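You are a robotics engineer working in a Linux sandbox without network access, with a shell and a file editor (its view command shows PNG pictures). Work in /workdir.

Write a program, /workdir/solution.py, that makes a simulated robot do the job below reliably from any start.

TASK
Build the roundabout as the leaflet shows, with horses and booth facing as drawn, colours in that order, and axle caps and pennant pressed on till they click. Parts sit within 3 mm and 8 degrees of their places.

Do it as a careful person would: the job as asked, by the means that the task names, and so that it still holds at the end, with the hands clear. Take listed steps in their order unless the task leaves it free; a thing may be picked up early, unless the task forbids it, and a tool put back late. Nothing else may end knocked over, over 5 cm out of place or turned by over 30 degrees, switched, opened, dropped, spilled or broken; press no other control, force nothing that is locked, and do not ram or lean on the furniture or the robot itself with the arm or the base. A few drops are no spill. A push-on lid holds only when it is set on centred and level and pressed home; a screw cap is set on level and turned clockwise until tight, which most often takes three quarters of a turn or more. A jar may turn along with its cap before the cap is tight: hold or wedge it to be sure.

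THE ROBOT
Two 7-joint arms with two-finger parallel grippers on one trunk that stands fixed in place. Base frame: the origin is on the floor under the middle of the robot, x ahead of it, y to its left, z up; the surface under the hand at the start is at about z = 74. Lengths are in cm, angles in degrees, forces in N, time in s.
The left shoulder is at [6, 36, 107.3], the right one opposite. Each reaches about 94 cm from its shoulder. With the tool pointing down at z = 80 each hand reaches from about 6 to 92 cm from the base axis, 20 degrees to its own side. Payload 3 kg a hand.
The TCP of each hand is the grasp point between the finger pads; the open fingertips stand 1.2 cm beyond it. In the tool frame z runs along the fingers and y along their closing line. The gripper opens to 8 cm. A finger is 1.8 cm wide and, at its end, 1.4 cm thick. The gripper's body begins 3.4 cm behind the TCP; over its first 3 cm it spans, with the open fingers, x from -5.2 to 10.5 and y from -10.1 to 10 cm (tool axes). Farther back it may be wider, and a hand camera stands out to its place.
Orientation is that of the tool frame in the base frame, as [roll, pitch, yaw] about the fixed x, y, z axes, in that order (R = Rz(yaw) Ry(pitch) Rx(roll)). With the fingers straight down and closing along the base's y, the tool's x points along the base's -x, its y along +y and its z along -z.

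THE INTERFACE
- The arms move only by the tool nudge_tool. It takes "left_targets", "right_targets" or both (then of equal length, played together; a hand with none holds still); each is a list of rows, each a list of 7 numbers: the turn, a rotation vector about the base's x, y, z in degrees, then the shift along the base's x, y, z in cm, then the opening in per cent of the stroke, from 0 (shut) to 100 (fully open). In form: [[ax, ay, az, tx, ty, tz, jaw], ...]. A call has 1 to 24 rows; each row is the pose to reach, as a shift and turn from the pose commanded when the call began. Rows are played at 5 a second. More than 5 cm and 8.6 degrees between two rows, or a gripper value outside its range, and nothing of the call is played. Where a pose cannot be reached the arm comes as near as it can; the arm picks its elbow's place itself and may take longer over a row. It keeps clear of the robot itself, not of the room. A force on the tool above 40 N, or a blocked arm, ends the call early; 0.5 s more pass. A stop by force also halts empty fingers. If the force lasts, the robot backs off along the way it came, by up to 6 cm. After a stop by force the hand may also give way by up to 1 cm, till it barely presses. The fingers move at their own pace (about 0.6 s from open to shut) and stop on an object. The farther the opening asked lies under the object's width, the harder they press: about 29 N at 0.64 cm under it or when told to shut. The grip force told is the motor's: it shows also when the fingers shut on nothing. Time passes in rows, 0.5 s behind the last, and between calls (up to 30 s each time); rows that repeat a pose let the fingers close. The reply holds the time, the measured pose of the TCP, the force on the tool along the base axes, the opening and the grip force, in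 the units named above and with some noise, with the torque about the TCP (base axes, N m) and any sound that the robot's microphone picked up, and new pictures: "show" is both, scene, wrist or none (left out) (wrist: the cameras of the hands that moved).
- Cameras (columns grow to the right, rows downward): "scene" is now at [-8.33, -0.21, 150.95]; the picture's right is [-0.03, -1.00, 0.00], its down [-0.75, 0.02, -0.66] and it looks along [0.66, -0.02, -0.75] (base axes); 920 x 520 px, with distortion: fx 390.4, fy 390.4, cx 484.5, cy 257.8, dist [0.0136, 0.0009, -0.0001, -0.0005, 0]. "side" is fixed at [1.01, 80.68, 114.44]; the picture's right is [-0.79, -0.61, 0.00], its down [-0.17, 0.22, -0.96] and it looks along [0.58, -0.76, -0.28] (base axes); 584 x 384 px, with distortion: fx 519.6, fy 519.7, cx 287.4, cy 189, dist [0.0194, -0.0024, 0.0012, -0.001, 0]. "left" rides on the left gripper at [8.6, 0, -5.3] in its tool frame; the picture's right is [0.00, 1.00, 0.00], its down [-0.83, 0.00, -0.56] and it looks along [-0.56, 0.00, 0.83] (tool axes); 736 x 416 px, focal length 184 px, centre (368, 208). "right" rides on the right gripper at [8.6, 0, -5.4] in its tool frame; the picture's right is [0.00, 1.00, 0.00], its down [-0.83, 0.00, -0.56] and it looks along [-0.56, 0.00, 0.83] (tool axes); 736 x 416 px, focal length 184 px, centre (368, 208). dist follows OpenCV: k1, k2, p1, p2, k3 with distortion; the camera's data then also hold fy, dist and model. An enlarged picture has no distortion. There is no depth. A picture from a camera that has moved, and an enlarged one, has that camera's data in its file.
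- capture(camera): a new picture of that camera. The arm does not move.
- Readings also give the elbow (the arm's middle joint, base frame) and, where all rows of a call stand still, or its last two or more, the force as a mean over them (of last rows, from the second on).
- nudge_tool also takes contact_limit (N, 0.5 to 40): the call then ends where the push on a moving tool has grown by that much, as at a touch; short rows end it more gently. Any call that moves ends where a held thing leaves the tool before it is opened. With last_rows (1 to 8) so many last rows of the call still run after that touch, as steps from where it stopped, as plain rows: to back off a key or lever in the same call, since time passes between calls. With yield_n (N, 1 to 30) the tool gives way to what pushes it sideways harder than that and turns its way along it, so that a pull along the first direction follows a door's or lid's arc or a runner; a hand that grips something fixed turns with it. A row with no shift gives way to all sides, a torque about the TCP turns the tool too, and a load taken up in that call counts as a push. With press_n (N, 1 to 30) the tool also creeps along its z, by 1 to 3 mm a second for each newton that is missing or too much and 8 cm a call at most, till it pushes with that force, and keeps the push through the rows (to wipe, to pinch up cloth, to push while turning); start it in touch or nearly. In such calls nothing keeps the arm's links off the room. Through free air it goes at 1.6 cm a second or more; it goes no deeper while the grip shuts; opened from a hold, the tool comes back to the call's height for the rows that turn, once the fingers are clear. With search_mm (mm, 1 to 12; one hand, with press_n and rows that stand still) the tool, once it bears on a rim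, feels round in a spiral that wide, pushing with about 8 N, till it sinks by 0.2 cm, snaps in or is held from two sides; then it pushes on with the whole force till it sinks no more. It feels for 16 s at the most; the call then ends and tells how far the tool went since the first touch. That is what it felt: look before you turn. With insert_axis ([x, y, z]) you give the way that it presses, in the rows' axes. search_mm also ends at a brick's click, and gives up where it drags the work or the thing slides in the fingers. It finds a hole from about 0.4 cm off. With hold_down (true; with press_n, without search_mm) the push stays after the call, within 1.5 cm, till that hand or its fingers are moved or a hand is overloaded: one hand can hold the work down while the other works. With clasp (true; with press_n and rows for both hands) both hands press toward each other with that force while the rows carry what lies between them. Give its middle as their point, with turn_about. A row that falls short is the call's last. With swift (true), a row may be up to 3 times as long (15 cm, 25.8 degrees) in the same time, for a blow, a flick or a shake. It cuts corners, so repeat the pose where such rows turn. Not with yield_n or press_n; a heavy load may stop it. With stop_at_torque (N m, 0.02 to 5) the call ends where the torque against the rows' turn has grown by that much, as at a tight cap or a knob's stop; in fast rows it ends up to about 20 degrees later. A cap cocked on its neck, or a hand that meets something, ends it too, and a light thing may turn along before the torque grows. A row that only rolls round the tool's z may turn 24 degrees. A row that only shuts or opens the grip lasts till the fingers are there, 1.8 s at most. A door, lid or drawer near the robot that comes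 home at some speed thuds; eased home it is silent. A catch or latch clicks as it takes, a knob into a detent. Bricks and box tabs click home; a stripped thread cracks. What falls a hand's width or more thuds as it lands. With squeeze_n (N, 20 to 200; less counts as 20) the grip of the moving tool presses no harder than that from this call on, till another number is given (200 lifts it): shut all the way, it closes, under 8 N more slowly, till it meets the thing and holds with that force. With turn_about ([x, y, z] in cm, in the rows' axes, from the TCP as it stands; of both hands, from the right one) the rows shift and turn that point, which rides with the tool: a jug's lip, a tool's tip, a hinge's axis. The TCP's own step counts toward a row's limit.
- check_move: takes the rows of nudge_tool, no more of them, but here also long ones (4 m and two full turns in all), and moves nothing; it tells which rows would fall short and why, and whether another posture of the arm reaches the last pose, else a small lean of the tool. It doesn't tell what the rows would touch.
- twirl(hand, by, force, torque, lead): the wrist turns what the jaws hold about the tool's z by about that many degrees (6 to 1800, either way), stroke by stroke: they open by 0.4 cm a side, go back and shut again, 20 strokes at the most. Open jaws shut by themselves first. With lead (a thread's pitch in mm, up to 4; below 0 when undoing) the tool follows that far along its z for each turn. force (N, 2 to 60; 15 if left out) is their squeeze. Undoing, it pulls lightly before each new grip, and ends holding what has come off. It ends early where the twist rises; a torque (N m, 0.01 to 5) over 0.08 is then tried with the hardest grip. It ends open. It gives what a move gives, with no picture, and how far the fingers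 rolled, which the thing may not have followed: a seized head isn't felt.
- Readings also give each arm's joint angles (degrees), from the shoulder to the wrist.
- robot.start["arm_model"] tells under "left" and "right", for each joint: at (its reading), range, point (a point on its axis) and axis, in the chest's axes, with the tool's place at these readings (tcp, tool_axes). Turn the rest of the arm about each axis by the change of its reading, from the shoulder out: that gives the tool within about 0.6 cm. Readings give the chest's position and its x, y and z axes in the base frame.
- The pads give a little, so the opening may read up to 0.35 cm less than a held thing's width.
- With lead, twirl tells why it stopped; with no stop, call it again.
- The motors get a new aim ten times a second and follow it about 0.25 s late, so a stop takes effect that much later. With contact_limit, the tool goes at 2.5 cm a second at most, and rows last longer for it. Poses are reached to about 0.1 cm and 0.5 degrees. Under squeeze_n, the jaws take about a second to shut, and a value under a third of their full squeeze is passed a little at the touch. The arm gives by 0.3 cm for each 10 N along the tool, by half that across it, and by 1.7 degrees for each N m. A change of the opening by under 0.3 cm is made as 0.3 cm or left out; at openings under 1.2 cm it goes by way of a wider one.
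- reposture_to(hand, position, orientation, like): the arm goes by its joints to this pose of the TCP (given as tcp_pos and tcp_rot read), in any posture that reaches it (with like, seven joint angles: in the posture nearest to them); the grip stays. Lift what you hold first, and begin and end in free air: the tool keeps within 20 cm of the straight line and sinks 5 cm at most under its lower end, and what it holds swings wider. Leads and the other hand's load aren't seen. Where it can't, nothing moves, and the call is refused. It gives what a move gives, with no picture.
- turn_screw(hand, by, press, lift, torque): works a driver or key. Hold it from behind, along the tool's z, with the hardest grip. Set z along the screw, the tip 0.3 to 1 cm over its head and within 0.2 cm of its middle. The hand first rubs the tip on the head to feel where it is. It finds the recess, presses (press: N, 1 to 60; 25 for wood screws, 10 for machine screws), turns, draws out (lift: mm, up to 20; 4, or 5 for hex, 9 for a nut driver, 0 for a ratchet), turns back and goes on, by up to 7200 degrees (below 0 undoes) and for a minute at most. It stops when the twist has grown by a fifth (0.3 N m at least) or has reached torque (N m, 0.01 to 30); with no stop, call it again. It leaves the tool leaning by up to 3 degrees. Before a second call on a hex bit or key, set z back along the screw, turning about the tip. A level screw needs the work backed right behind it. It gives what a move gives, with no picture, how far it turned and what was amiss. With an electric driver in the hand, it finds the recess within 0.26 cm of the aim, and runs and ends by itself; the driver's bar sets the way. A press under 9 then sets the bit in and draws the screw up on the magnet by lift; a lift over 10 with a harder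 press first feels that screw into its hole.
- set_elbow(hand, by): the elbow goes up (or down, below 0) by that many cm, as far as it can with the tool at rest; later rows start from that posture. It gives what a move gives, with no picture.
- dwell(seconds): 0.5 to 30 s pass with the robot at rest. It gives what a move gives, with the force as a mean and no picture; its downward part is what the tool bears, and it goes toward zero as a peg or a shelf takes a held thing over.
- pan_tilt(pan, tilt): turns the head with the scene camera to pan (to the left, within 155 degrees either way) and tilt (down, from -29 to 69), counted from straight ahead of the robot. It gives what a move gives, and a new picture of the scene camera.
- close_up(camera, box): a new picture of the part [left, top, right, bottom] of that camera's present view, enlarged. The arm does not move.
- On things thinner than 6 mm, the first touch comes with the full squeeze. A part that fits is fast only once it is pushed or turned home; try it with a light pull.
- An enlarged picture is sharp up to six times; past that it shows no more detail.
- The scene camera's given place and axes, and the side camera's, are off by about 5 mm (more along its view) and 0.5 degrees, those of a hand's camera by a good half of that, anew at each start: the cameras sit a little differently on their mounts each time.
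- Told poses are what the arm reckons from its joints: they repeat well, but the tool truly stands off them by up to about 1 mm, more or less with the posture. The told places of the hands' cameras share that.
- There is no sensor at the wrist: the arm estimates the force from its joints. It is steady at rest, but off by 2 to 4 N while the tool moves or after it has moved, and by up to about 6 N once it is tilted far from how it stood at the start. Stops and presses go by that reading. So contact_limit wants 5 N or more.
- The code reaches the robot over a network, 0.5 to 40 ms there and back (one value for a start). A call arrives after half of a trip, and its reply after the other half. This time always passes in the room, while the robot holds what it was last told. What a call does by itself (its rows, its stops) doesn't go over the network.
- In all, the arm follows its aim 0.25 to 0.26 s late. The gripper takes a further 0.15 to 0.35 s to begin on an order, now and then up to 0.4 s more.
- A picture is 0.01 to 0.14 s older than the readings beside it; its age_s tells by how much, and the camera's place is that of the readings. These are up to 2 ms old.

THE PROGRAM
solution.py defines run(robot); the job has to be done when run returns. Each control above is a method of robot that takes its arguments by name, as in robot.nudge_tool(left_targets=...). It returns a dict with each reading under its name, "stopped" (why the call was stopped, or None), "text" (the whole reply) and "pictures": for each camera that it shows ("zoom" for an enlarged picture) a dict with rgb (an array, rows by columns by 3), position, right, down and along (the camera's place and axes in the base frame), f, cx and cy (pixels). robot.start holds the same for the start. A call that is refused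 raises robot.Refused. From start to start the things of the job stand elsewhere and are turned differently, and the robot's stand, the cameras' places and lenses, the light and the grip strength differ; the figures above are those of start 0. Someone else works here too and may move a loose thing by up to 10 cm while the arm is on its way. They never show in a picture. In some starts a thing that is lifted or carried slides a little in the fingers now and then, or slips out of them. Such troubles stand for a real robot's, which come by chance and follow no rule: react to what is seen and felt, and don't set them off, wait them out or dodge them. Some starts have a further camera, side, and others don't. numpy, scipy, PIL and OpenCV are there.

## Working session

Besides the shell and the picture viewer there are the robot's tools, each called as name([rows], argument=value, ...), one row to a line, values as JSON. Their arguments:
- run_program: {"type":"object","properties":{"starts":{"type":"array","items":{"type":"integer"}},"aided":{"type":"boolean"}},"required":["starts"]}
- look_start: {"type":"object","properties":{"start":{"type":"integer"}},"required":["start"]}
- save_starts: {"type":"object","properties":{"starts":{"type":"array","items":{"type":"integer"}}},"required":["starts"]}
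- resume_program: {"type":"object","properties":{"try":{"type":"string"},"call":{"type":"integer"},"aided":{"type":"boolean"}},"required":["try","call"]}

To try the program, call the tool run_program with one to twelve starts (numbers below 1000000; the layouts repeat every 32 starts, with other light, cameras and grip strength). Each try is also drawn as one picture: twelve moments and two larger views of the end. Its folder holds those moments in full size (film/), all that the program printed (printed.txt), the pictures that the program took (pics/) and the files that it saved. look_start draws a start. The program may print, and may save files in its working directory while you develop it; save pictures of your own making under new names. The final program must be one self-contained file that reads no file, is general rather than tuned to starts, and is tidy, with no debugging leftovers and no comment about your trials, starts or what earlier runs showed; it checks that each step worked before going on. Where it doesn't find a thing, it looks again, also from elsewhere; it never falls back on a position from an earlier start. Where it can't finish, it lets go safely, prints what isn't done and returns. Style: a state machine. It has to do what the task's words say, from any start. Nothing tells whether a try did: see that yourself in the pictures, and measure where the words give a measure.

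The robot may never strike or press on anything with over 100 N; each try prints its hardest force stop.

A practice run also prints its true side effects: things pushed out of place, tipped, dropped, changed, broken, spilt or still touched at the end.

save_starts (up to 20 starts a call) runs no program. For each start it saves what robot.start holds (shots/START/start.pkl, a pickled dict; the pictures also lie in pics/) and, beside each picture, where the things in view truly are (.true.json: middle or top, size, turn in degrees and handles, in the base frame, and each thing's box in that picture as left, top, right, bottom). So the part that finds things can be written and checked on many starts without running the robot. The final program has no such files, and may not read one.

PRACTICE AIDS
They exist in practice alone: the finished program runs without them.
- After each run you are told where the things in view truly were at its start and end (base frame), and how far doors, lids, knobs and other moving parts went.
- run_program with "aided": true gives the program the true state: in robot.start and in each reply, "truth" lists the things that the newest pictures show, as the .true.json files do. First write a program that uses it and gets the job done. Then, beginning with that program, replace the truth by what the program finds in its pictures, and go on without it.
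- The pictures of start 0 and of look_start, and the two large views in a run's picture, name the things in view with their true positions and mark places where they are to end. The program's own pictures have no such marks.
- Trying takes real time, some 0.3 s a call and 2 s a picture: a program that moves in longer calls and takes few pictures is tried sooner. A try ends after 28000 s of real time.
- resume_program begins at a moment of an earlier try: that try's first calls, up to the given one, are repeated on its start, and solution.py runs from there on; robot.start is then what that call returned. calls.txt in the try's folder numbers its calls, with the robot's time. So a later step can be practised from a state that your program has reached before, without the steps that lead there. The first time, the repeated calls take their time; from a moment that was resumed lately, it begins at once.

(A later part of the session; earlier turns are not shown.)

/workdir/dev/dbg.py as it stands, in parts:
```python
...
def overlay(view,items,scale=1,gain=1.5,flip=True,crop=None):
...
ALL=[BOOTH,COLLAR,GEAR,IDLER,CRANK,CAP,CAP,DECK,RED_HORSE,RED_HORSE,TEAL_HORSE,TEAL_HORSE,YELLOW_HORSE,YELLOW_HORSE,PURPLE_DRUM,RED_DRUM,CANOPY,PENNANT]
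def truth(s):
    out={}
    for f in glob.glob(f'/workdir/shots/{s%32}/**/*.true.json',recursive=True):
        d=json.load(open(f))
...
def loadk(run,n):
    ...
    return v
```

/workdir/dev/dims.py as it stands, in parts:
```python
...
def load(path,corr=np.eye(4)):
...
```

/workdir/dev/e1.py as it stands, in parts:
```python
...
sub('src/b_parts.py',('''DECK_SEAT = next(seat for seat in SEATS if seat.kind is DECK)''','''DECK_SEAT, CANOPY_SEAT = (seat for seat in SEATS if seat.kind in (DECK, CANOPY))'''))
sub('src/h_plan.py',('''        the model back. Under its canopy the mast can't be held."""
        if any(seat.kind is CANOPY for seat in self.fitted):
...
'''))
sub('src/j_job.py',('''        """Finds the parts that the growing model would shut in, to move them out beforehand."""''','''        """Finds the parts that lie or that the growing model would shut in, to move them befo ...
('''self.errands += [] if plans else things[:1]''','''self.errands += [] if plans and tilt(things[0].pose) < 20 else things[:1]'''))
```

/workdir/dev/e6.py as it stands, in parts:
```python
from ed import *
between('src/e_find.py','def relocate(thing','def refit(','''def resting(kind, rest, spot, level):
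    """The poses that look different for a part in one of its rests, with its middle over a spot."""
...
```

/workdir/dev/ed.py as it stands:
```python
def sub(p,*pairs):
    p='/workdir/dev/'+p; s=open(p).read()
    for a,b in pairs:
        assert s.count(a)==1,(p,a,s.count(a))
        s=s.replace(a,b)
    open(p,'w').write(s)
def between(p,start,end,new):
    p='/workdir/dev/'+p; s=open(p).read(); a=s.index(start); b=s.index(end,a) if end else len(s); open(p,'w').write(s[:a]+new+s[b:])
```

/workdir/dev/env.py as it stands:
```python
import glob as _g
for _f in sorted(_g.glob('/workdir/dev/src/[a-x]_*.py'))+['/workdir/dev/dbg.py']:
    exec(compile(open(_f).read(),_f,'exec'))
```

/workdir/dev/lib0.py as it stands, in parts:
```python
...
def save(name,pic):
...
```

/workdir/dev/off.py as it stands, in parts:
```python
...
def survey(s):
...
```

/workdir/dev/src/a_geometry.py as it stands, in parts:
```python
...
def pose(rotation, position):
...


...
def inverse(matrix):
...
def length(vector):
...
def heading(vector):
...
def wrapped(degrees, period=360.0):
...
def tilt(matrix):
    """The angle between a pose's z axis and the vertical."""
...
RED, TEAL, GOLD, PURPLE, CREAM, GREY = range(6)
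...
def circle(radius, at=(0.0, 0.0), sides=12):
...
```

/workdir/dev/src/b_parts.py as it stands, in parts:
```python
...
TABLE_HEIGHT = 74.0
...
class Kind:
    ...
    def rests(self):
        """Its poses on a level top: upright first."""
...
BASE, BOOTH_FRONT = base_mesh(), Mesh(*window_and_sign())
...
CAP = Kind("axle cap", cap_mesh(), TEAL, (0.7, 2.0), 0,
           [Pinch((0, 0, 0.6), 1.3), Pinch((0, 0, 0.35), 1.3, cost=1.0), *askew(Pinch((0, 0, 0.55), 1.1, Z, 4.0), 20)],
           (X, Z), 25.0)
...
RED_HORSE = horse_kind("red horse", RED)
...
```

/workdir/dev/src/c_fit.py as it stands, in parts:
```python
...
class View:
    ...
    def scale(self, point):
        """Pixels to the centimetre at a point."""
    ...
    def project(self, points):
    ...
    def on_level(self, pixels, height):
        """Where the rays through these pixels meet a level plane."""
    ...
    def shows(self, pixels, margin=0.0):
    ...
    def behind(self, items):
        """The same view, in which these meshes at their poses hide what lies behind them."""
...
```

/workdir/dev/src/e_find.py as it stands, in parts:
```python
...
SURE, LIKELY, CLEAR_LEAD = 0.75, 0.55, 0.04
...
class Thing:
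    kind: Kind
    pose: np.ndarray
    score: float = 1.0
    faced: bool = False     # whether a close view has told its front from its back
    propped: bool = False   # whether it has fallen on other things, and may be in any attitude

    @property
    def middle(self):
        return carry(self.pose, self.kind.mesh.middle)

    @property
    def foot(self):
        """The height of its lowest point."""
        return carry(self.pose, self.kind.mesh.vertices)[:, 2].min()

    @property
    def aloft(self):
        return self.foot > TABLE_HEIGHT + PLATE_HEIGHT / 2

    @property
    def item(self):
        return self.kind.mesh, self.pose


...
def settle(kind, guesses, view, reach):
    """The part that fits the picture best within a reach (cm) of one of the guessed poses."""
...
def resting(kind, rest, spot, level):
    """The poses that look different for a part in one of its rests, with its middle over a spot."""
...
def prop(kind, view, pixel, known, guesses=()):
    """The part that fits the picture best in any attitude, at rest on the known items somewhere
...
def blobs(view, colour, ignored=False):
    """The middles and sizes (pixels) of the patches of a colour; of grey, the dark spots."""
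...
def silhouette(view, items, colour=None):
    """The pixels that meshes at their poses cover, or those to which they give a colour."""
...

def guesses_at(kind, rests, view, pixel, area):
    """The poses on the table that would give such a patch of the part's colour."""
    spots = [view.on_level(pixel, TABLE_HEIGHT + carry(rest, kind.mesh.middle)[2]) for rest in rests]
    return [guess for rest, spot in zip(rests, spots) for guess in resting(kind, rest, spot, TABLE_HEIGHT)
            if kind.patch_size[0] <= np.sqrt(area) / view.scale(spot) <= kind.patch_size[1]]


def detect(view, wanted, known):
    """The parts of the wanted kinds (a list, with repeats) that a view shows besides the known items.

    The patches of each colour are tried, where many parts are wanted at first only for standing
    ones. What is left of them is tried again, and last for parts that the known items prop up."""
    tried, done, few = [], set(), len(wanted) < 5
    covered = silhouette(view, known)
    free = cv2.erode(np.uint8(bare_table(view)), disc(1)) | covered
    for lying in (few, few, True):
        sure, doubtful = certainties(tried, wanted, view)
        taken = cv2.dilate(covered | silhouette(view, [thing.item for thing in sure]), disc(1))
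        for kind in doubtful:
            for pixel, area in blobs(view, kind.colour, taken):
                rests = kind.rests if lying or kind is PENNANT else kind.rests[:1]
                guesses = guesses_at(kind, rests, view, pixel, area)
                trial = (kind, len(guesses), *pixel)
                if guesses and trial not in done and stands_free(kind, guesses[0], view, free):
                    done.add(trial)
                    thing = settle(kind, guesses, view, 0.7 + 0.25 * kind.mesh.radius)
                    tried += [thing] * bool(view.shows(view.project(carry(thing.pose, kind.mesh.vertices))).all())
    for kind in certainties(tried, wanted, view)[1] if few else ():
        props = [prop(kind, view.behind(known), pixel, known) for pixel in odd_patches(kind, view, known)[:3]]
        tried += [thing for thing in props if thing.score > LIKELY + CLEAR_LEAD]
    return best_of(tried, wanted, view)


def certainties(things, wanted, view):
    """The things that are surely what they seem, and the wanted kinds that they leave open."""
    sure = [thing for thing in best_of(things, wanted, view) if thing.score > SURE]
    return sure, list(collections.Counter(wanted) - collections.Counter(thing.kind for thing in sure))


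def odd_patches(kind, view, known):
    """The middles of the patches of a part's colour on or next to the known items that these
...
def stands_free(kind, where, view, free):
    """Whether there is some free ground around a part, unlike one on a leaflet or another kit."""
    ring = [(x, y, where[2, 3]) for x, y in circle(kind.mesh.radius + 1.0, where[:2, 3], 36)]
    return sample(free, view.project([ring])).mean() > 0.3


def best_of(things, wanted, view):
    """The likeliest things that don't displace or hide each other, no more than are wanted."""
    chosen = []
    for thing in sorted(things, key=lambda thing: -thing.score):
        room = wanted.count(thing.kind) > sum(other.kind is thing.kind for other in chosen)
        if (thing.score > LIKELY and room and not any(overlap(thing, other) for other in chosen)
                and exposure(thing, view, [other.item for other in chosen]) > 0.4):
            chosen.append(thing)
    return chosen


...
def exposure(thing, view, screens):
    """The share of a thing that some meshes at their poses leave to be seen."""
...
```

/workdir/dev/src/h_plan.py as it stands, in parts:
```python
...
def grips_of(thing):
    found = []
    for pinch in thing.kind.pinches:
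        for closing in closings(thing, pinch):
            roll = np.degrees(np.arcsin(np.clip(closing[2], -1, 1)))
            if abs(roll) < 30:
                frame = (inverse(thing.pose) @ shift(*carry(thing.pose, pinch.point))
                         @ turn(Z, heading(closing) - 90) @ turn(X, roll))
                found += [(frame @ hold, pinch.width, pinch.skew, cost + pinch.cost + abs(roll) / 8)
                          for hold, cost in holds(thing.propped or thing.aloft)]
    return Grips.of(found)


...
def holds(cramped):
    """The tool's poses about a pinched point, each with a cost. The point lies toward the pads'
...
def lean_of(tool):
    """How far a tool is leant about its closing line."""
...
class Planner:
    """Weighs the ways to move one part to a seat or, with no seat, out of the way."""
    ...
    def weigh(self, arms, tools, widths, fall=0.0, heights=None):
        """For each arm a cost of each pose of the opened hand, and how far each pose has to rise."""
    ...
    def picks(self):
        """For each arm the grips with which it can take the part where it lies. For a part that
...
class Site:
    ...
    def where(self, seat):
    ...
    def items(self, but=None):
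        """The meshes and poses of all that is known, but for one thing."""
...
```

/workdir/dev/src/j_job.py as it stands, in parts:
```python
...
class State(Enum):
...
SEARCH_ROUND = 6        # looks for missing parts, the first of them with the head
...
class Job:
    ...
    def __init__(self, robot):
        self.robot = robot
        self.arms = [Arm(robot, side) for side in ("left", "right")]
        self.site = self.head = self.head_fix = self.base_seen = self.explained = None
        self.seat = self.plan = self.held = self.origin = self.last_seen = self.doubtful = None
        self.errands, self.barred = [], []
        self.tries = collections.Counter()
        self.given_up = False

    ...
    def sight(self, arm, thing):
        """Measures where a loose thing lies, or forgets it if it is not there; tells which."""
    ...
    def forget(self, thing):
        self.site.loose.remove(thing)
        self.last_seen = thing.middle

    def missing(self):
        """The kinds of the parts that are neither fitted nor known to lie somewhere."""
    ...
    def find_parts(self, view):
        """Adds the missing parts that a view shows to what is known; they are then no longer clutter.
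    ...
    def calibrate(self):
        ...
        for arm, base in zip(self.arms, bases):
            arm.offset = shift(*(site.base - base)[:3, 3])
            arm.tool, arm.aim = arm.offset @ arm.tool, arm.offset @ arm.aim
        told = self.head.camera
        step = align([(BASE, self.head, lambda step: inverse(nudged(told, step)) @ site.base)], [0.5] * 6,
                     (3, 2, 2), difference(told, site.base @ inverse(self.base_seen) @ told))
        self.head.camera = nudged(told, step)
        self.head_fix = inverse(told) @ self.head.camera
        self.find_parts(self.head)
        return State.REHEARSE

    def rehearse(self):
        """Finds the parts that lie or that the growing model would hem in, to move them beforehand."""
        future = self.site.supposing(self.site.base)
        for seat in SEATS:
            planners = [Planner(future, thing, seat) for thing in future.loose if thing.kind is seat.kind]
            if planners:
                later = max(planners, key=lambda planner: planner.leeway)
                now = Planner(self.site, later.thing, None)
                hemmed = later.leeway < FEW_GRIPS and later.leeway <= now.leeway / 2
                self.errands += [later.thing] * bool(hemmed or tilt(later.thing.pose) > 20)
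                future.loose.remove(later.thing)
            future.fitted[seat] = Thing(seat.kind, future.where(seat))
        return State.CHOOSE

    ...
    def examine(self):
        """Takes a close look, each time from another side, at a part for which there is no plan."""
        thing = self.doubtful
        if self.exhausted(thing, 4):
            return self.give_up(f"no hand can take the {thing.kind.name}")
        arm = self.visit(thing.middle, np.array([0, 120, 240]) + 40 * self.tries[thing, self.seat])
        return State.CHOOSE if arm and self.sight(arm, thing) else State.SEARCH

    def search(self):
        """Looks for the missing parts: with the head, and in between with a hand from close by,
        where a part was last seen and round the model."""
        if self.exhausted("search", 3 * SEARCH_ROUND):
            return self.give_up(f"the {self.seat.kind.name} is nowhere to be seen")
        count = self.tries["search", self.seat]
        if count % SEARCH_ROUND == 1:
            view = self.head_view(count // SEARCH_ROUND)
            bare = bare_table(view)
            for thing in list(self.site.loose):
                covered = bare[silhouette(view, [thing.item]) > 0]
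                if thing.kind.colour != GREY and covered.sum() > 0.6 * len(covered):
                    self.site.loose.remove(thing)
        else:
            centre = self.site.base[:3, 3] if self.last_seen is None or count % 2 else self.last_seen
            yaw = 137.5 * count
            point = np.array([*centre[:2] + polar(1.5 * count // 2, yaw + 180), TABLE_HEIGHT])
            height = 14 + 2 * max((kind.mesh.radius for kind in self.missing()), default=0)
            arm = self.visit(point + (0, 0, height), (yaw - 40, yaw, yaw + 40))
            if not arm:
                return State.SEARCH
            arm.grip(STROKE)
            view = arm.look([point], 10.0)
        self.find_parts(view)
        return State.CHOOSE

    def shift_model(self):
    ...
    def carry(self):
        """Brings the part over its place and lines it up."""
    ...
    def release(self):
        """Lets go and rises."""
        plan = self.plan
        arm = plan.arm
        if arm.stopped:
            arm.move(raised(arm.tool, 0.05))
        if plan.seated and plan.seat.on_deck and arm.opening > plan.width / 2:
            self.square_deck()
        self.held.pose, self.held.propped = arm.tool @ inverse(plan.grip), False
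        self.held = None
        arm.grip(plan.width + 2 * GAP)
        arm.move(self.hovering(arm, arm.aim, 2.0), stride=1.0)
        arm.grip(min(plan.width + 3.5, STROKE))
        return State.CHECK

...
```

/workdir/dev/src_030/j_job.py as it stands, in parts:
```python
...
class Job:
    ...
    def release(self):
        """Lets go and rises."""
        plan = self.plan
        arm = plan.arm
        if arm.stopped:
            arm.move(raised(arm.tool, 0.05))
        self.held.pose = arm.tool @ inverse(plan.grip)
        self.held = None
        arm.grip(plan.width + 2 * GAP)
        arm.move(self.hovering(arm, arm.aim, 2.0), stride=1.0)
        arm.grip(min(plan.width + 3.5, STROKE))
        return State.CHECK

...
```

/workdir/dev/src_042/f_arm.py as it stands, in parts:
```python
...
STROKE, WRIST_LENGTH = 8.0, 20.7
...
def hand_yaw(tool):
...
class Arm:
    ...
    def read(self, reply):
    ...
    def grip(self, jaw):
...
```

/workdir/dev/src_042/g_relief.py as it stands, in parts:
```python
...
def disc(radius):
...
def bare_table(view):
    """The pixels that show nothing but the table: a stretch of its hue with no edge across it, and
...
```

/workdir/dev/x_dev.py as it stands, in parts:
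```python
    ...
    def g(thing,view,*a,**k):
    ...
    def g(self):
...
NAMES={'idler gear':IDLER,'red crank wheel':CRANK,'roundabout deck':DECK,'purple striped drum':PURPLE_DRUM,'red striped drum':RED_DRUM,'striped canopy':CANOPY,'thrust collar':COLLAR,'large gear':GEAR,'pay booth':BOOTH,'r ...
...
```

```bash
cd /workdir/dev; cat > t76.py <<'E'
from off import *
import off,env
G=Planner.weigh.__globals__
for s,name,xy in ((2,'yellow horse',(92.7,-29.4)),(28,'axle cap',(92.3,-18.9)),(20,'pennant',(84.5,6.3)),(26,'red horse',(84.6,6.7)),(7,'thrust collar',(79.1,7.4)),(10,'idler gear',(87.3,5.4))):
    site=survey(s); th=min(site.loose,key=lambda t:length(t.middle[:2]-xy)); n=lambda:Planner(site,th,None).leeway
    P=Planner(site,th,None); print(s,name,'yaw',round(heading(th.pose[:,0])),n(),[(a.side,[(round(wrapped(hand_yaw(th.pose@t))),round(lean_of(th.pose@t))) for t in g.tools[:4]]) for a,g in P.picks.items()])
    for key,val in (('STRAIGHT_ELBOW',15),('JOINT_MARGIN',3),('LINK_RADIUS',5.5),('GAP',.2)):
        old=G[key]; G[key]=val; print('   ',key,n(),end=''); G[key]=old
    c=site.clutter; site.clutter=cv2.erode(c,disc(5)); print('   clutter-0.5',n(),end=''); site.clutter=np.minimum(c,74); print('   noclutter',n(),end=''); site.clutter=c
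    L=site.loose; site.loose=[th]; print('   alone',n(),end=''); site.loose=L
    th.propped=True; print('   cramped',n()); th.propped=False
site=survey(12); v=site.view; print([(t.kind.name,t.middle.round(1).tolist(),round(t.score,2)) for t in site.loose if 'horse' in t.kind.name]); print([(t['name'],t['centre']) for t in truth(12) if t['name']=='red horse'])
Image.fromarray(overlay(v,[t.item for t in site.loose],1,1.3,flip=False)).save('s1.png')
E
python t76.py; ls ../runs | grep -E "start(12|44|76|108)$"; python -c "
import pickle;print(pickle.load(open('../shots/0/start.pkl','rb'))['arm_model']['left']['range'])"
```

```text
2 yellow horse yaw 73 4 [('left', []), ('right', [(73, 37), (73, 37), (73, 37), (73, 37)])]
    STRAIGHT_ELBOW 9    JOINT_MARGIN 4    LINK_RADIUS 4    GAP 4   clutter-0.5 4   noclutter 24   alone 4   cramped 19
28 axle cap yaw 0 2 [('left', []), ('right', [(-150, -46), (-150, -38)])]
    STRAIGHT_ELBOW 2    JOINT_MARGIN 2    LINK_RADIUS 2    GAP 2   clutter-0.5 2   noclutter 7   alone 2   cramped 11
20 pennant yaw 116 2 [('left', []), ('right', [(-154, -38), (-154, -38)])]
    STRAIGHT_ELBOW 3    JOINT_MARGIN 2    LINK_RADIUS 2    GAP 2   clutter-0.5 2   noclutter 2   alone 2   cramped 6
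26 red horse yaw 101 4 [('left', [(101, -46), (101, -46), (101, -46), (101, -46)]), ('right', [])]
    STRAIGHT_ELBOW 4    JOINT_MARGIN 4    LINK_RADIUS 7    GAP 4   clutter-0.5 4   noclutter 31   alone 4   cramped 17
7 thrust collar yaw 0 5 [('left', [(60, -10), (75, -38), (-120, 10), (120, 0)]), ('right', [])]
    STRAIGHT_ELBOW 7    JOINT_MARGIN 3    LINK_RADIUS 35    GAP 5   clutter-0.5 6   noclutter 6   alone 5   cramped 45
10 idler gear yaw 22 0 [('left', []), ('right', [])]
    STRAIGHT_ELBOW 0    JOINT_MARGIN 0    LINK_RADIUS 0    GAP 0   clutter-0.5 0   noclutter 0   alone 0   cramped 0
[('teal horse', [41.9, -18.5, 75.9], np.float64(0.85)), ('yellow horse', [49.5, 6.9, 75.9], np.float64(0.85)), ('teal horse', [76.1, -2.2, 75.9], np.float64(0.84)), ('red horse', [58.1, 21.4, 75.9], np.float64(0.83)), ('yellow horse', [73.7, -16.9, 75.9], np.float64(0.79)), ('red horse', [88.4, 61.0, 75.4], np.float64(0.56))]
[('red horse', [78.6, 9.1, 75.9]), ('red horse', [58.0, 21.4, 75.9])]
028_start12
035_start44
036_start44
[[-164.0, 164.0], [-99.0, 99.0], [-164.0, 164.0], [6.0, 174.0], [-164.0, 164.0], [-33.0, 179.0], [-209.0, 119.0]]
```

View /workdir/dev/s1.png

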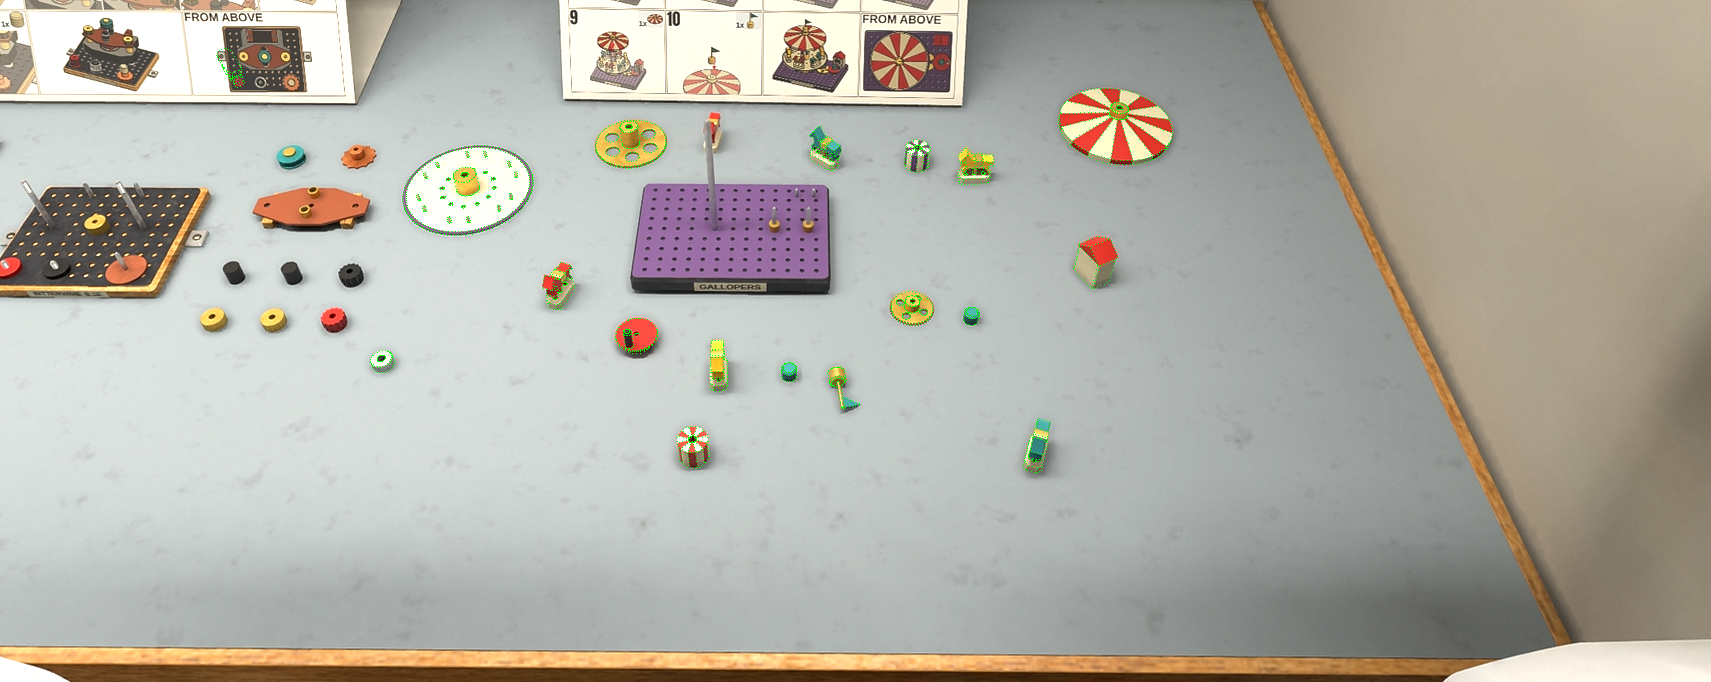

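```bash
cd /workdir/dev; grep -n "detect\|SEARCH" ../runs/028_start12/log.txt ../runs/036_start44/log.txt| cut -c1-220 | head -12; cat > t77.py <<'E'
from off import *
site=survey(12); v=site.view; known=[(BASE,site.base)]
bare=bare_table(v); im=v.rgb.copy(); im[bare]=(im[bare]*(.6,1,.6)).astype(np.uint8); Image.fromarray(im[:420,:1100]).save('s1.png')
p=v.project([78.6,9.1,76.3]); covered=silhouette(v,known); taken=cv2.dilate(covered,disc(1))
for px,a in blobs(v,RED,taken):
    if length(px-p)<40: print(px,a,np.sqrt(a)/v.scale([78.6,9.1,76.3]),len(guesses_at(RED_HORSE,RED_HORSE.rests[:1],v,px,a)))
for px,a in blobs(v,RED):
    if length(px-p)<40: print('all',px,a,np.sqrt(a)/v.scale([78.6,9.1,76.3]))
for w in (v,v.behind(known)):
    t=settle(RED_HORSE,resting(RED_HORSE,np.eye(4),np.array([78.6,9.1,76]),74),w,1.); print(t.score,t.middle,heading(t.pose[:,0]))
print([t for t in truth(12) if t['name']=='red horse'][0])
E
python t77.py
```

```text
../runs/028_start12/log.txt:2:   #1 detect 18/18 [('red horse', 0.6, [78.7, 8.9], 0)]
../runs/028_start12/log.txt:43:[136] recover->SEARCH  (0.0s)
../runs/028_start12/log.txt:45:   #22 detect 1/1 [('idler gear', 0.81, [56.4, -9.8], 180)]
../runs/028_start12/log.txt:95:[258] approach->SEARCH  (0.8s)
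../runs/028_start12/log.txt:96:   #46 detect 1/1 [('deck', 0.92, [65.3, 34.1], 0)]
../runs/028_start12/log.txt:123:[326] recover->SEARCH  (0.0s)
../runs/028_start12/log.txt:125:   #60 detect 1/1 [('red horse', 0.57, [88.2, 60.9], 157)]
../runs/028_start12/log.txt:128:[338] choose->SEARCH  (8.4s)
../runs/028_start12/log.txt:129:   #62 detect 0/1 []
../runs/028_start12/log.txt:131:[344] choose->SEARCH  (0.0s)
../runs/028_start12/log.txt:132:   #63 detect 0/1 []
../runs/028_start12/log.txt:134:[351] choose->SEARCH  (0.0s)
[709.423  90.115] 26 0.5108574917630958 0
[720.697  90.091] 33 0.575532777833718 0
[714.327 114.75 ] 52 0.7224615932912718 0
[713.523 131.182] 44 0.6645680084195004 0
all [709.423  90.115] 26 0.5108574917630958
all [720.697  90.091] 33 0.575532777833718
all [714.327 114.75 ] 52 0.7224615932912718
all [712.611 130.806] 72 0.8501182527723529
0.6180545527895209 [78.68   8.97  75.934] 176.19283199181982
0.695441668144501 [78.698  8.999 75.934] 175.97734301259206
{'name': 'red horse', 'centre': [78.6, 9.1, 75.9], 'size': [3.3, 1.4, 3.9], 'yaw': 171.0, 'tilt': 0, 'foot_top_z': [74.0, 77.9], 'box': [351, 232, 357, 248]}
```

View /workdir/dev/s1.png

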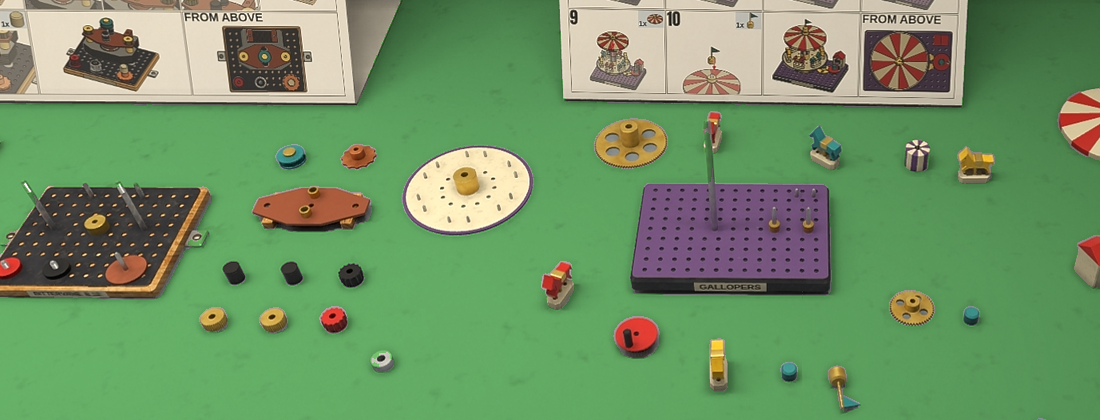

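```bash
cd /workdir/runs; sed -n 120,150p 028_start12/log.txt | cut -c1-190; echo; grep -h "detect" 0[234]*/log.txt | grep -o "('[a-z ]*', 0\.[56][0-9]*, \[[^]]*\], [0-9]*[^)]*)" | sort | uniq -c | sort -k4 | awk '{$1=$1};1' | tr '\n' ';' | cut -c1-4500
```

```text
[324] grasp->CARRY open 0.93 F [ 1.9 -1.5 -0.3] off  (0.0s)
   #59 refit red horse 0.86 moved [-0.01 -0.01  0.01  0.01 -0.27 -0.15] at [78.65  9.02 76.05] yaw 171.3 tilt 0.2 
   call 326: stopped in row 4 (left hand): the held thing left the tool; the comman {'heard': 'thud'} [([78.79, 9.11, 94.68], [0.3, -1.2, -0.3])]
[326] recover->SEARCH  (0.0s)
   TRUTH call 327: red horse at [77.1  9.2 75.6] unknown
   #60 detect 1/1 [('red horse', 0.57, [88.2, 60.9], 157)]
[334] search->CHOOSE  (2.1s)
   #61 relocate red horse 0.51 moved [  0.46   1.42   0.     1.67  -0.35 -21.67] at [88.12 61.89 77.18] yaw 18.4 tilt 156.2 
[338] choose->SEARCH  (8.4s)
   #62 detect 0/1 []
[344] search->CHOOSE  (2.0s)
[344] choose->SEARCH  (0.0s)
   #63 detect 0/1 []
[351] search->CHOOSE  (3.6s)
[351] choose->SEARCH  (0.0s)
[351] search->SEARCH  (1.5s)
   #64 detect 0/1 []
[355] search->CHOOSE  (3.1s)
[355] choose->SEARCH  (0.0s)
[355] search->SEARCH  (1.5s)
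   #65 detect 1/1 [('red horse', 0.56, [86.6, -10.6], 0)]
[362] search->CHOOSE  (2.4s)
   #66 relocate red horse 0.38 moved [ 0.96 -0.02  0.    0.    0.    3.34] at [ 87.56 -10.59  74.  ] yaw 179.8 tilt 0.0 UNFACED
[367] choose->SEARCH  (8.4s)
   #67 detect 0/1 []
[373] search->CHOOSE  (2.8s)
[373] choose->SEARCH  (0.0s)
   #68 detect 1/1 [('red horse', 0.87, [77.1, 9.3], 87)]
[377] search->CHOOSE  (2.2s)
[377] choose->APPROACH red horse left table c8.1 w1.05 pick [76.68  9.33 76.2 ] y172 l0 place [48.18 17.58 76.26] y-68 l0 (2.0s)
   #69 relocate red horse 0.88 moved [ 0.03 -0.04 -0.   -0.7   0.59 -0.21] at [79.08  8.96 75.5 ] yaw 169.4 tilt 86.1 

1 ('large gear', 0.56, [67.1, 11.0], 119, 'propped');1 ('red horse', 0.56, [76.2, -31.1], 0);1 ('red horse', 0.56, [86.6, -10.6], 0);1 ('red horse', 0.57, [49.5, -8.9], 95);1 ('red drum', 0.57, [63.6, 9.4], 95, 'propped');1 ('red horse', 0.57, [88.2, 60.9], 157);1 ('axle cap', 0.59, [75.0, 8.8], 90);1 ('teal horse', 0.6, [63.7, 11.1], 90, 'propped');1 ('red horse', 0.6, [78.7, 8.9], 0);1 ('large gear', 0.61, [66.6, 10.6], 31, 'propped');1 ('crank wheel', 0.61, [67.3, 5.1], 6, 'propped');1 ('red drum', 0.62, [66.5, 6.3], 81, 'propped');1 ('large gear', 0.62, [68.1, 11.7], 120, 'propped');1 ('red horse', 0.62, [77.2, -19.7], 94);1 ('red drum', 0.64, [66.3, 6.6], 61, 'propped');1 ('crank wheel', 0.64, [68.0, 3.5], 49, 'propped');1 ('idler gear', 0.66, [70.2, 9.0], 175, 'propped');1 ('purple drum', 0.66, [80.3, 13.7], 89);1 ('idler gear', 0.67, [66.6, -4.7], 83, 'propped');1 ('axle cap', 0.68, [49.0, -11.6], 0);1 ('axle cap', 0.68, [51.2, 0.8], 0);1 ('large gear', 0.68, [67.1, 10.9], 43, 'propped');1 ('axle cap', 0.68, [68.0, -0.5], 117, 'propped');1 ('axle cap', 0.68, [74.6, -0.5], 84, 'propped');1 ('red horse', 0.68, [78.9, 9.1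], 6, 'propped');1 ('axle cap', 0.69, [49.0, -11.4], 0);1 ('red horse', 0.69, [66.6, 6.0], 128, 'propped');1 ('large gear', 0.69, [66.8, 17.2], 141);1 ('red horse', 0.69, [78.9, 9.1], 5, 'propped');1 ('canopy', 0.56, [51.3, -2.8], 0);1 ('canopy', 0.55, [53.1, -2.9], 0);1 ('pennant', 0.69, [54.3, 1.8], 90);2 ('pennant', 0.68, [60.8, -23.2], 89);2 ('pennant', 0.66, [60.9, -23.1], 89);1 ('canopy', 0.59, [62.8, 12.0], 80, 'propped');1 ('canopy', 0.61, [66.2, 5.0], 48, 'propped');1 ('canopy', 0.6, [66.3, 5.0], 49, 'propped');1 ('pennant', 0.66, [75.7, 10.8], 90);2 ('pennant', 0.66, [78.6, 0.3], 90);1 ('pennant', 0.69, [82.1, -9.0], 89);1 ('pennant', 0.69, [82.1, -9.0], 90);
```

```bash
cd /workdir/dev; python - <<'E'
from ed import *
sub('src/e_find.py',
('''    propped: bool = False   # whether it has fallen on other things, and may be in any attitude
''','''    propped: bool = False   # whether it has fallen on other things, and may be in any attitude
    awkward: bool = False   # whether no plain grip has been found for it where it lies
'''),
('''def guesses_at(kind, rests, view, pixel, area):
    """The poses on the table that would give such a patch of the part's colour."""''',
'''def guesses_at(kind, rests, view, pixel, area, least):
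    """The poses on the table that would give such a patch of the part's colour, of whose width at
    least a given share shows."""'''),
('if kind.patch_size[0] <= np.sqrt(area)','if least * kind.patch_size[0] <= np.sqrt(area)'),
('''    ones. What is left of them is tried again, and last for parts that the known items prop up."""
    tried, done, few = [], set(), len(wanted) < 5
    covered = silhouette(view, known)
''','''    ones. What is left of them is tried again, also for half hidden parts, and last for parts that
    the known items prop up."""
    tried, done, few = [], set(), len(wanted) < 5
    view, covered = view.behind(known), silhouette(view, known)
'''),
('    for lying in (few, few, True):\n        sure, doubtful = certainties(tried, wanted, view)','    for lying, least in ((few, 1.0), (few, 1.0), (True, 0.7)):\n        sure, doubtful = certainties(tried, wanted, view, known)'),
('guesses_at(kind, rests, view, pixel, area)\n                trial','guesses_at(kind, rests, view, pixel, area, least)\n                trial'),
('''                    tried += [thing] * bool(view.shows(view.project(carry(thing.pose, kind.mesh.vertices))).all())
    for kind in certainties(tried, wanted, view)[1] if few else ():
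        props = [prop(kind, view.behind(known), pixel, known) for pixel in odd_patches(kind, view, known)[:3]]
        tried += [thing for thing in props if thing.score > LIKELY + CLEAR_LEAD]
    return best_of(tried, wanted, view)
''','''                    whole = view.shows(view.project(carry(thing.pose, kind.mesh.vertices))).all()
                    tried += [thing] * bool(whole and stands_free(kind, thing.pose, view, free))
    for kind in certainties(tried, wanted, view, known)[1] if few else ():
        props = [prop(kind, view, pixel, known) for pixel in odd_patches(kind, view, known)[:3]]
        tried += [thing for thing in props if thing.score > LIKELY + CLEAR_LEAD]
    return best_of(tried, wanted, view, known)
'''),
('def certainties(things, wanted, view):','def certainties(things, wanted, view, known):'),
('best_of(things, wanted, view) if thing.score > SURE]','best_of(things, wanted, view, known) if thing.score > SURE]'),
('def best_of(things, wanted, view):','def best_of(things, wanted, view, known):'),
('''                and exposure(thing, view, [other.item for other in chosen]) > 0.4):''',
'''                and exposure(thing, view, known * (not thing.propped) + [other.item for other in chosen]) > 0.4):'''),
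('''    ring = [(x, y, where[2, 3]) for x, y in circle(kind.mesh.radius + 1.0, where[:2, 3], 36)]''',
'''    middle = carry(where, kind.mesh.middle)
    ring = [(x, y, TABLE_HEIGHT) for x, y in circle(kind.mesh.radius + 1.0, middle[:2], 36)]'''))
sub('src/h_plan.py',('holds(thing.propped or thing.aloft)]','holds(thing.propped or thing.aloft or thing.awkward)]'))
sub('src/j_job.py',
('''        self.site.loose.remove(thing)
        self.last_seen = thing.middle
''','''        """Counts a thing as missing. Where it has surely been is worth a look later on."""
        self.site.loose.remove(thing)
        if thing.faced or thing.score > SURE:
            self.last_seen = thing.middle
'''),
('''        return State.CHOOSE if arm and self.sight(arm, thing) else State.SEARCH

    def search''','''        thing.awkward = True
        if not arm and thing.score < SURE:
            self.forget(thing)
        return State.CHOOSE if arm and self.sight(arm, thing) else State.SEARCH

    def search'''),
('''        self.held.pose, self.held.propped = arm.tool @ inverse(plan.grip), False
        self.held = None
''','''        self.held.pose = arm.tool @ inverse(plan.grip)
        self.held.propped = self.held.awkward = False
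        self.held = None
'''))
E
cat > t78.py <<'E'
# detect over logged views, old (src_042) against new
import sys,glob
src=sys.argv[1]
for _f in sorted(glob.glob(f'/workdir/dev/{src}/[a-x]_*.py'))+['/workdir/dev/dbg.py']: exec(compile(open(_f).read(),_f,'exec'))
import re
from multiprocessing import Pool
def one(a):
    r,n=a; v=loadk(r,n); known=[((lambda o:o.mesh if isinstance(o,Kind) else o)(globals()[m]),w) for m,w in v.items]; v.screens=[]
    t=time.process_time(); th=detect(v,[next(k for k in ALL if k.name==w) for w in v.pic['wanted']],known)
    return r,n,len(v.pic['wanted']),[(t.kind.name,t.middle,t.score,tilt(t.pose),heading(t.pose[:,0]),t.propped) for t in th],time.process_time()-t
J=[]; seen=set()
for l in sorted(glob.glob('../runs/0[234]*/log.txt'),reverse=True):
    r=l.split('/')[2]; s=int(r.split('start')[1])
    for m in re.finditer(r'#(\d+) detect \d+/(\d+)',open(l).read()):
        first=m[2]=='18'
        if os.path.exists(f'../runs/{r}/k{int(m[1]):03d}.pkl') and (first and sys.argv[2]=='first' and s not in seen or not first and sys.argv[2]=='later'): J.append((r,int(m[1]))); seen.add(s)
print(len(J),flush=True)
pickle.dump(Pool(2).map(one,J,1),open(f't78_{src}_{sys.argv[2]}.pkl','wb'))
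E
(export OMP_NUM_THREADS=1 OPENBLAS_NUM_THREADS=1; time python t78.py src first; time python t78.py src later; time python t78.py src_042 later) 2>&1 | grep -v "^$\|user\|sys"
```

```text
Still running in the background as job /tmp/bash_jobs.1000/3702c611f43d (pid 12905).
```

```bash
cat /tmp/bash_jobs.1000/3702c611f43d/stdout; cd /workdir/dev; ls -la t78_*; cat > t79.py <<'E'
from env import *
R=pickle.load(open('t78_src_first.pkl','rb')); bad=0
for r,n,w,th,dt in R:
    s=int(r.split('start')[1]); T=[(NAMES[t['name']].name,np.array(t['centre'])) for t in truth(s) if t['name'] in NAMES]
    miss=[(k,c[:2].tolist()) for k,c in T if not any(k==x[0] and length((x[1]-c)[:2])<1 for x in th)]
    low=[(x[0],x[1][:2].round(1).tolist(),round(float(x[2]),2),round(x[3])) for x in th if x[2]<.66]
    if miss or len(th)<18 or low: print(r,len(th),miss,low,round(dt))
print(len(R),np.percentile([x[4] for x in R],[50,90,100]))
E
python t79.py
```

```text
-rw-r--r-- 1 agent agent 140337 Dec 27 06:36 t78_src_first.pkl
031_start31 18 [('idler gear', [73.8, -25.4])] [] 13
029_start17 17 [] [] 18
59 [15.335 18.401 23.72 ]
```

```bash
cd /workdir/dev; grep -h "detect\|TRUTH" ../runs/031_start31/log.txt ../runs/029_start17/log.txt | head -12 | cut -c1-200; python - <<'E'
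from env import *
R=pickle.load(open('t78_src_first.pkl','rb'))
for r,n,w,th,dt in R:
    if r in('031_start31','029_start17'): print(r,[(x[0],x[1][:2].round(1).tolist(),round(float(x[2]),2)) for x in th if x[0] in('idler gear','pennant','axle cap')])
E
sleep 420; cat /tmp/bash_jobs.1000/3702c611f43d/stdout; ls t78_*
```

```text
   #1 detect 18/18 []
   TRUTH call 38: idler gear at [ 73.8 -25.4  74.5] unknown
   TRUTH call 342: red horse at [77.  18.2 75.9] unknown
   #68 detect 1/1 [('red horse', 0.79, [77.0, 18.3], 0)]
   TRUTH call 389: red horse at [66.5 -9.5 74.6] unknown
   #77 detect 1/1 [('red horse', 0.8, [66.4, -9.5], 94)]
   TRUTH call 513: teal horse at [41.9  3.9 75.9] unknown
   #103 detect 1/1 [('teal horse', 0.81, [41.9, 3.9], 0)]
   TRUTH call 532: teal horse at [43.   2.4 75.9] unknown
   #106 detect 1/1 [('teal horse', 0.84, [43.0, 2.5], 0)]
   #1 detect 18/18 [('axle cap', 0.68, [51.2, 0.8], 0)]
   #42 detect 0/1 []
031_start31 [('axle cap', [49.3, -0.7], 0.83), ('axle cap', [85.0, -19.6], 0.83), ('idler gear', [72.8, -25.1], 0.77), ('pennant', [66.5, -23.8], 0.76)]
029_start17 [('axle cap', [69.1, -8.3], 0.89), ('idler gear', [56.1, -7.0], 0.87), ('pennant', [79.8, -19.5], 0.79)]
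59
real	7m51.072s
212
multiprocessing.pool.RemoteTraceback: 
"""
Traceback (most recent call last):
  File "/workdir/dev/t78.py", line 9, in one
    t=time.process_time(); th=detect(v,[next(k for k in ALL if k.name==w) for w in v.pic['wanted']],known)
                                                                                   ~~~~~^^^^^^^^^^
KeyError: 'wanted'
"""
The above exception was the direct cause of the following exception:
Traceback (most recent call last):
  File "/workdir/dev/t78.py", line 18, in <module>
KeyError: 'wanted'
real	8m8.223s
212
multiprocessing.pool.RemoteTraceback: 
"""
Traceback (most recent call last):
  File "/workdir/dev/t78.py", line 9, in one
    t=time.process_time(); th=detect(v,[next(k for k in ALL if k.name==w) for w in v.pic['wanted']],known)
                                                                                   ~~~~~^^^^^^^^^^
KeyError: 'wanted'
"""
The above exception was the direct cause of the following exception:
Traceback (most recent call last):
  File "/workdir/dev/t78.py", line 18, in <module>
KeyError: 'wanted'
real	8m6.866s
t78_src_first.pkl
```

```bash
cd /workdir/dev; cat > t80.py <<'E'
from env import *
v=loadk('029_start17',1); known=[(BASE,v.items[0][1])]; v.screens=[]
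p=v.project([51.2,.8,74.5]); print([t for t in truth(17) if t['name']=='axle cap'])
free=cv2.erode(np.uint8(bare_table(v)),disc(1))|silhouette(v,known)
for px,a in blobs(v,TEAL):
    if length(px-p)<40:
        g=guesses_at(CAP,CAP.rests[:1],v,px,a,1.); print(px,a,np.sqrt(a)/v.scale([51.2,.8,74.5]),len(g))
        if g:
            t=settle(CAP,g,v.behind(known),.9); print(t.score,t.middle,stands_free(CAP,t.pose,v,free),exposure(t,v,known))
R=pickle.load(open('t78_src_first.pkl','rb')); print([(x[0],x[1][:2].round(1).tolist(),round(float(x[2]),2),round(x[3])) for r in R if r[0]=='029_start17' for x in r[3] if length(x[1][:2]-(51.2,.8))<9])
x,y=p.astype(int); Image.fromarray(v.rgb[y-80:y+80,x-120:x+120]).resize((960,640),Image.BICUBIC).save('s1.png')
E
python t80.py; sed -n 1,12p ../runs/029_start17/log.txt | cut -c1-200; grep -n "axle cap" ../runs/029_start17/log.txt | cut -c1-200 | head
```

```text
[{'name': 'axle cap', 'centre': [69.0, -8.3, 74.5], 'size': [1.3, 1.3, 1.1], 'yaw': 126.0, 'tilt': 0, 'foot_top_z': [74.0, 75.1], 'box': [238, 217, 245, 223]}]
[1109.863  492.623] 626 1.4943192636475116 1
0.6821155935155017 [51.197  0.781 74.55 ] True 1.0
[1077.163  510.45 ] 520 1.3619397649909295 1
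0.710781950732726 [49.81   2.679 74.55 ] True 1.0
[('pay booth', [55.1, 7.0], 0.88, 0), ('teal horse', [49.0, 1.6], 0.85, 0), ('purple drum', [42.8, -0.2], 0.85, 0), ('red horse', [55.2, 0.9], 0.84, 0)]
[14] survey->CALIBRATE  (4.4s)
   #1 detect 18/18 [('axle cap', 0.68, [51.2, 0.8], 0)]
[40] calibrate->REHEARSE [(array([ 8.  , -0.47, -4.88]), array([ 0.03, -0.  , -0.05])), (array([ 8.26, -0.  , -5.07]), array([-0.03,  0.  ,  0.02]))] (25.3s)
[40] rehearse->CHOOSE ['pennant'] (16.4s)
[40] choose->APPROACH pennant right table c6.4 w1.4 pick [ 79.78 -20.88  75.35] y68 l0 place [ 45.61 -13.95  75.39] y-22 l0 (0.5s)
   #2 relocate pennant 0.86 moved [-0.09  0.02 -0.   -0.06  0.15 -0.35] at [ 79.49 -21.37  74.69] yaw 158.0 tilt 90.0 
[45] approach->GRASP pennant right table c6.4 w1.4 pick [ 79.69 -20.86  75.34] y68 l-0 place [ 45.61 -13.95  75.39] y-22 l0 (0.4s)
[49] grasp->CARRY open 1.3 F [2.3 1.7 1.2] off  (0.0s)
   #3 refit pennant 0.82 moved [ 0.02 -0.01 -0.    0.06  0.03 -0.05] at [ 79.48 -21.37  76.74] yaw 158.0 tilt 89.8 
   #4 refit pennant 0.81 moved [-0.    0.    0.    0.04 -0.01 -0.03] at [ 45.13 -13.78  76.25] yaw 68.4 tilt 89.7 
[57] lower->RELEASE open 1.3 F [1.7 0.9 2.9] off [-0.04  0.01  0.07] (0.0s)
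   #5 relocate pennant 0.85 moved [-0.08  0.01 -0.   -0.03  0.58  0.02] at [ 44.98 -13.73  74.8 ] yaw 68.7 tilt 90.3 
2:   #1 detect 18/18 [('axle cap', 0.68, [51.2, 0.8], 0)]
67:[223] choose->APPROACH axle cap right seat c1.8 w1.3 pick [69.06 -8.35 75.53] y-30 l-10 place [64.72  2.46 79.45] y-60 l-10 (1.2s)
68:   #36 relocate axle cap 0.88 moved [-0.06  0.    0.    0.    0.   -0.79] at [69.01 -8.34 74.  ] yaw -0.7 tilt 0.0 
69:[230] approach->GRASP axle cap right seat c1.8 w1.3 pick [69.01 -8.34 75.53] y-31 l-10 place [64.72  2.46 79.45] y-60 l-10 (0.4s)
71:   #37 refit axle cap 0.87 moved [-0.02 -0.02 -0.   -0.07 -0.07 -0.  ] at [68.96 -8.36 76.1 ] yaw -0.6 tilt 0.1 
72:   #38 refit axle cap 0.91 moved [ 0.    0.01  0.    0.05 -0.08  0.01] at [64.74  2.42 79.32] yaw -29.9 tilt 0.1 
77:   #40 relocate axle cap 0.83 moved [ 0.01 -0.04  0.    0.    0.    0.25] at [64.67  2.51 77.88] yaw -29.6 tilt 0.0 
78:[248] choose->APPROACH axle cap left seat c3.1 w1.3 pick [51.2   0.78 75.4 ] y-180 l0 place [64.67 -0.57 79.32] y-75 l0 (0.5s)
79:   #41 relocate axle cap 0.35 moved [-1.7  -0.02  0.    0.    0.   -0.17] at [49.49  0.76 74.  ] yaw -0.2 tilt 0.0 
93:   #46 detect 1/1 [('axle cap', 0.89, [76.5, 9.4], 0)]
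```

View /workdir/dev/s1.png

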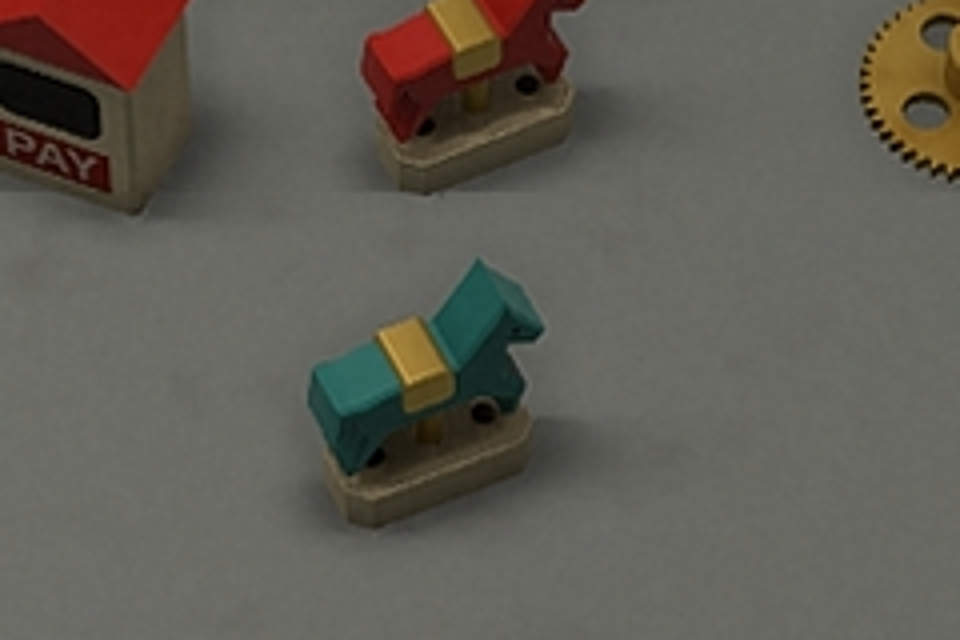

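```bash
cd /workdir/dev; python - <<'E'
from ed import *
sub('src/j_job.py',
('''        self.find_parts(self.head)
        return State.REHEARSE
''','''        self.find_parts(self.head)
        self.lookout = self.head.on_level(self.head.project(carry(site.base, (0, 0, 9))), TABLE_HEIGHT)
        return State.REHEARSE
'''),
('''to move them beforehand."""
''','''to move them beforehand."""
        if self.missing() and self.tries["search", None] < SEARCH_ROUND:
            return State.SEARCH
'''),
('''        """Looks for the missing parts: with the head, and in between with a hand from close by,
        where a part was last seen and round the model."""''',
'''        """Looks for the missing parts: with the head, and in between with a hand from close by, round
        the model and where a part was last seen or, at first, where the mast hides the table."""'''),
('self.site.base[:3, 3] if self.last_seen is None or count % 2 else self.last_seen','self.site.base[:3, 3] if count % 2 else self.lookout'),
('self.last_seen = thing.middle','self.lookout = thing.middle'),
('self.origin = self.last_seen =','self.origin = self.lookout ='),
('''        self.find_parts(view)
        return State.CHOOSE
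''','''        self.find_parts(view)
        return State.CHOOSE if self.seat else State.REHEARSE
'''),
('''            if not arm:
                return State.SEARCH
            arm.grip(STROKE)''','''            if not arm:
                return State.SEARCH if self.seat else State.REHEARSE
            arm.grip(STROKE)'''))
sub('t78.py',("r,n=a; v=loadk(r,n);","r,n=a; v=loadk(r,n)\n    if 'wanted' not in v.pic: return None\n    0;"))
E
grep -n last_seen src/*; (export OMP_NUM_THREADS=1 OPENBLAS_NUM_THREADS=1; time python t78.py src later; time python t78.py src_042 later) 2>&1 | grep -v "^$\|user\|sys"
```

```text
Still running in the background as job /tmp/bash_jobs.1000/1202e5255f7a (pid 13338).
```

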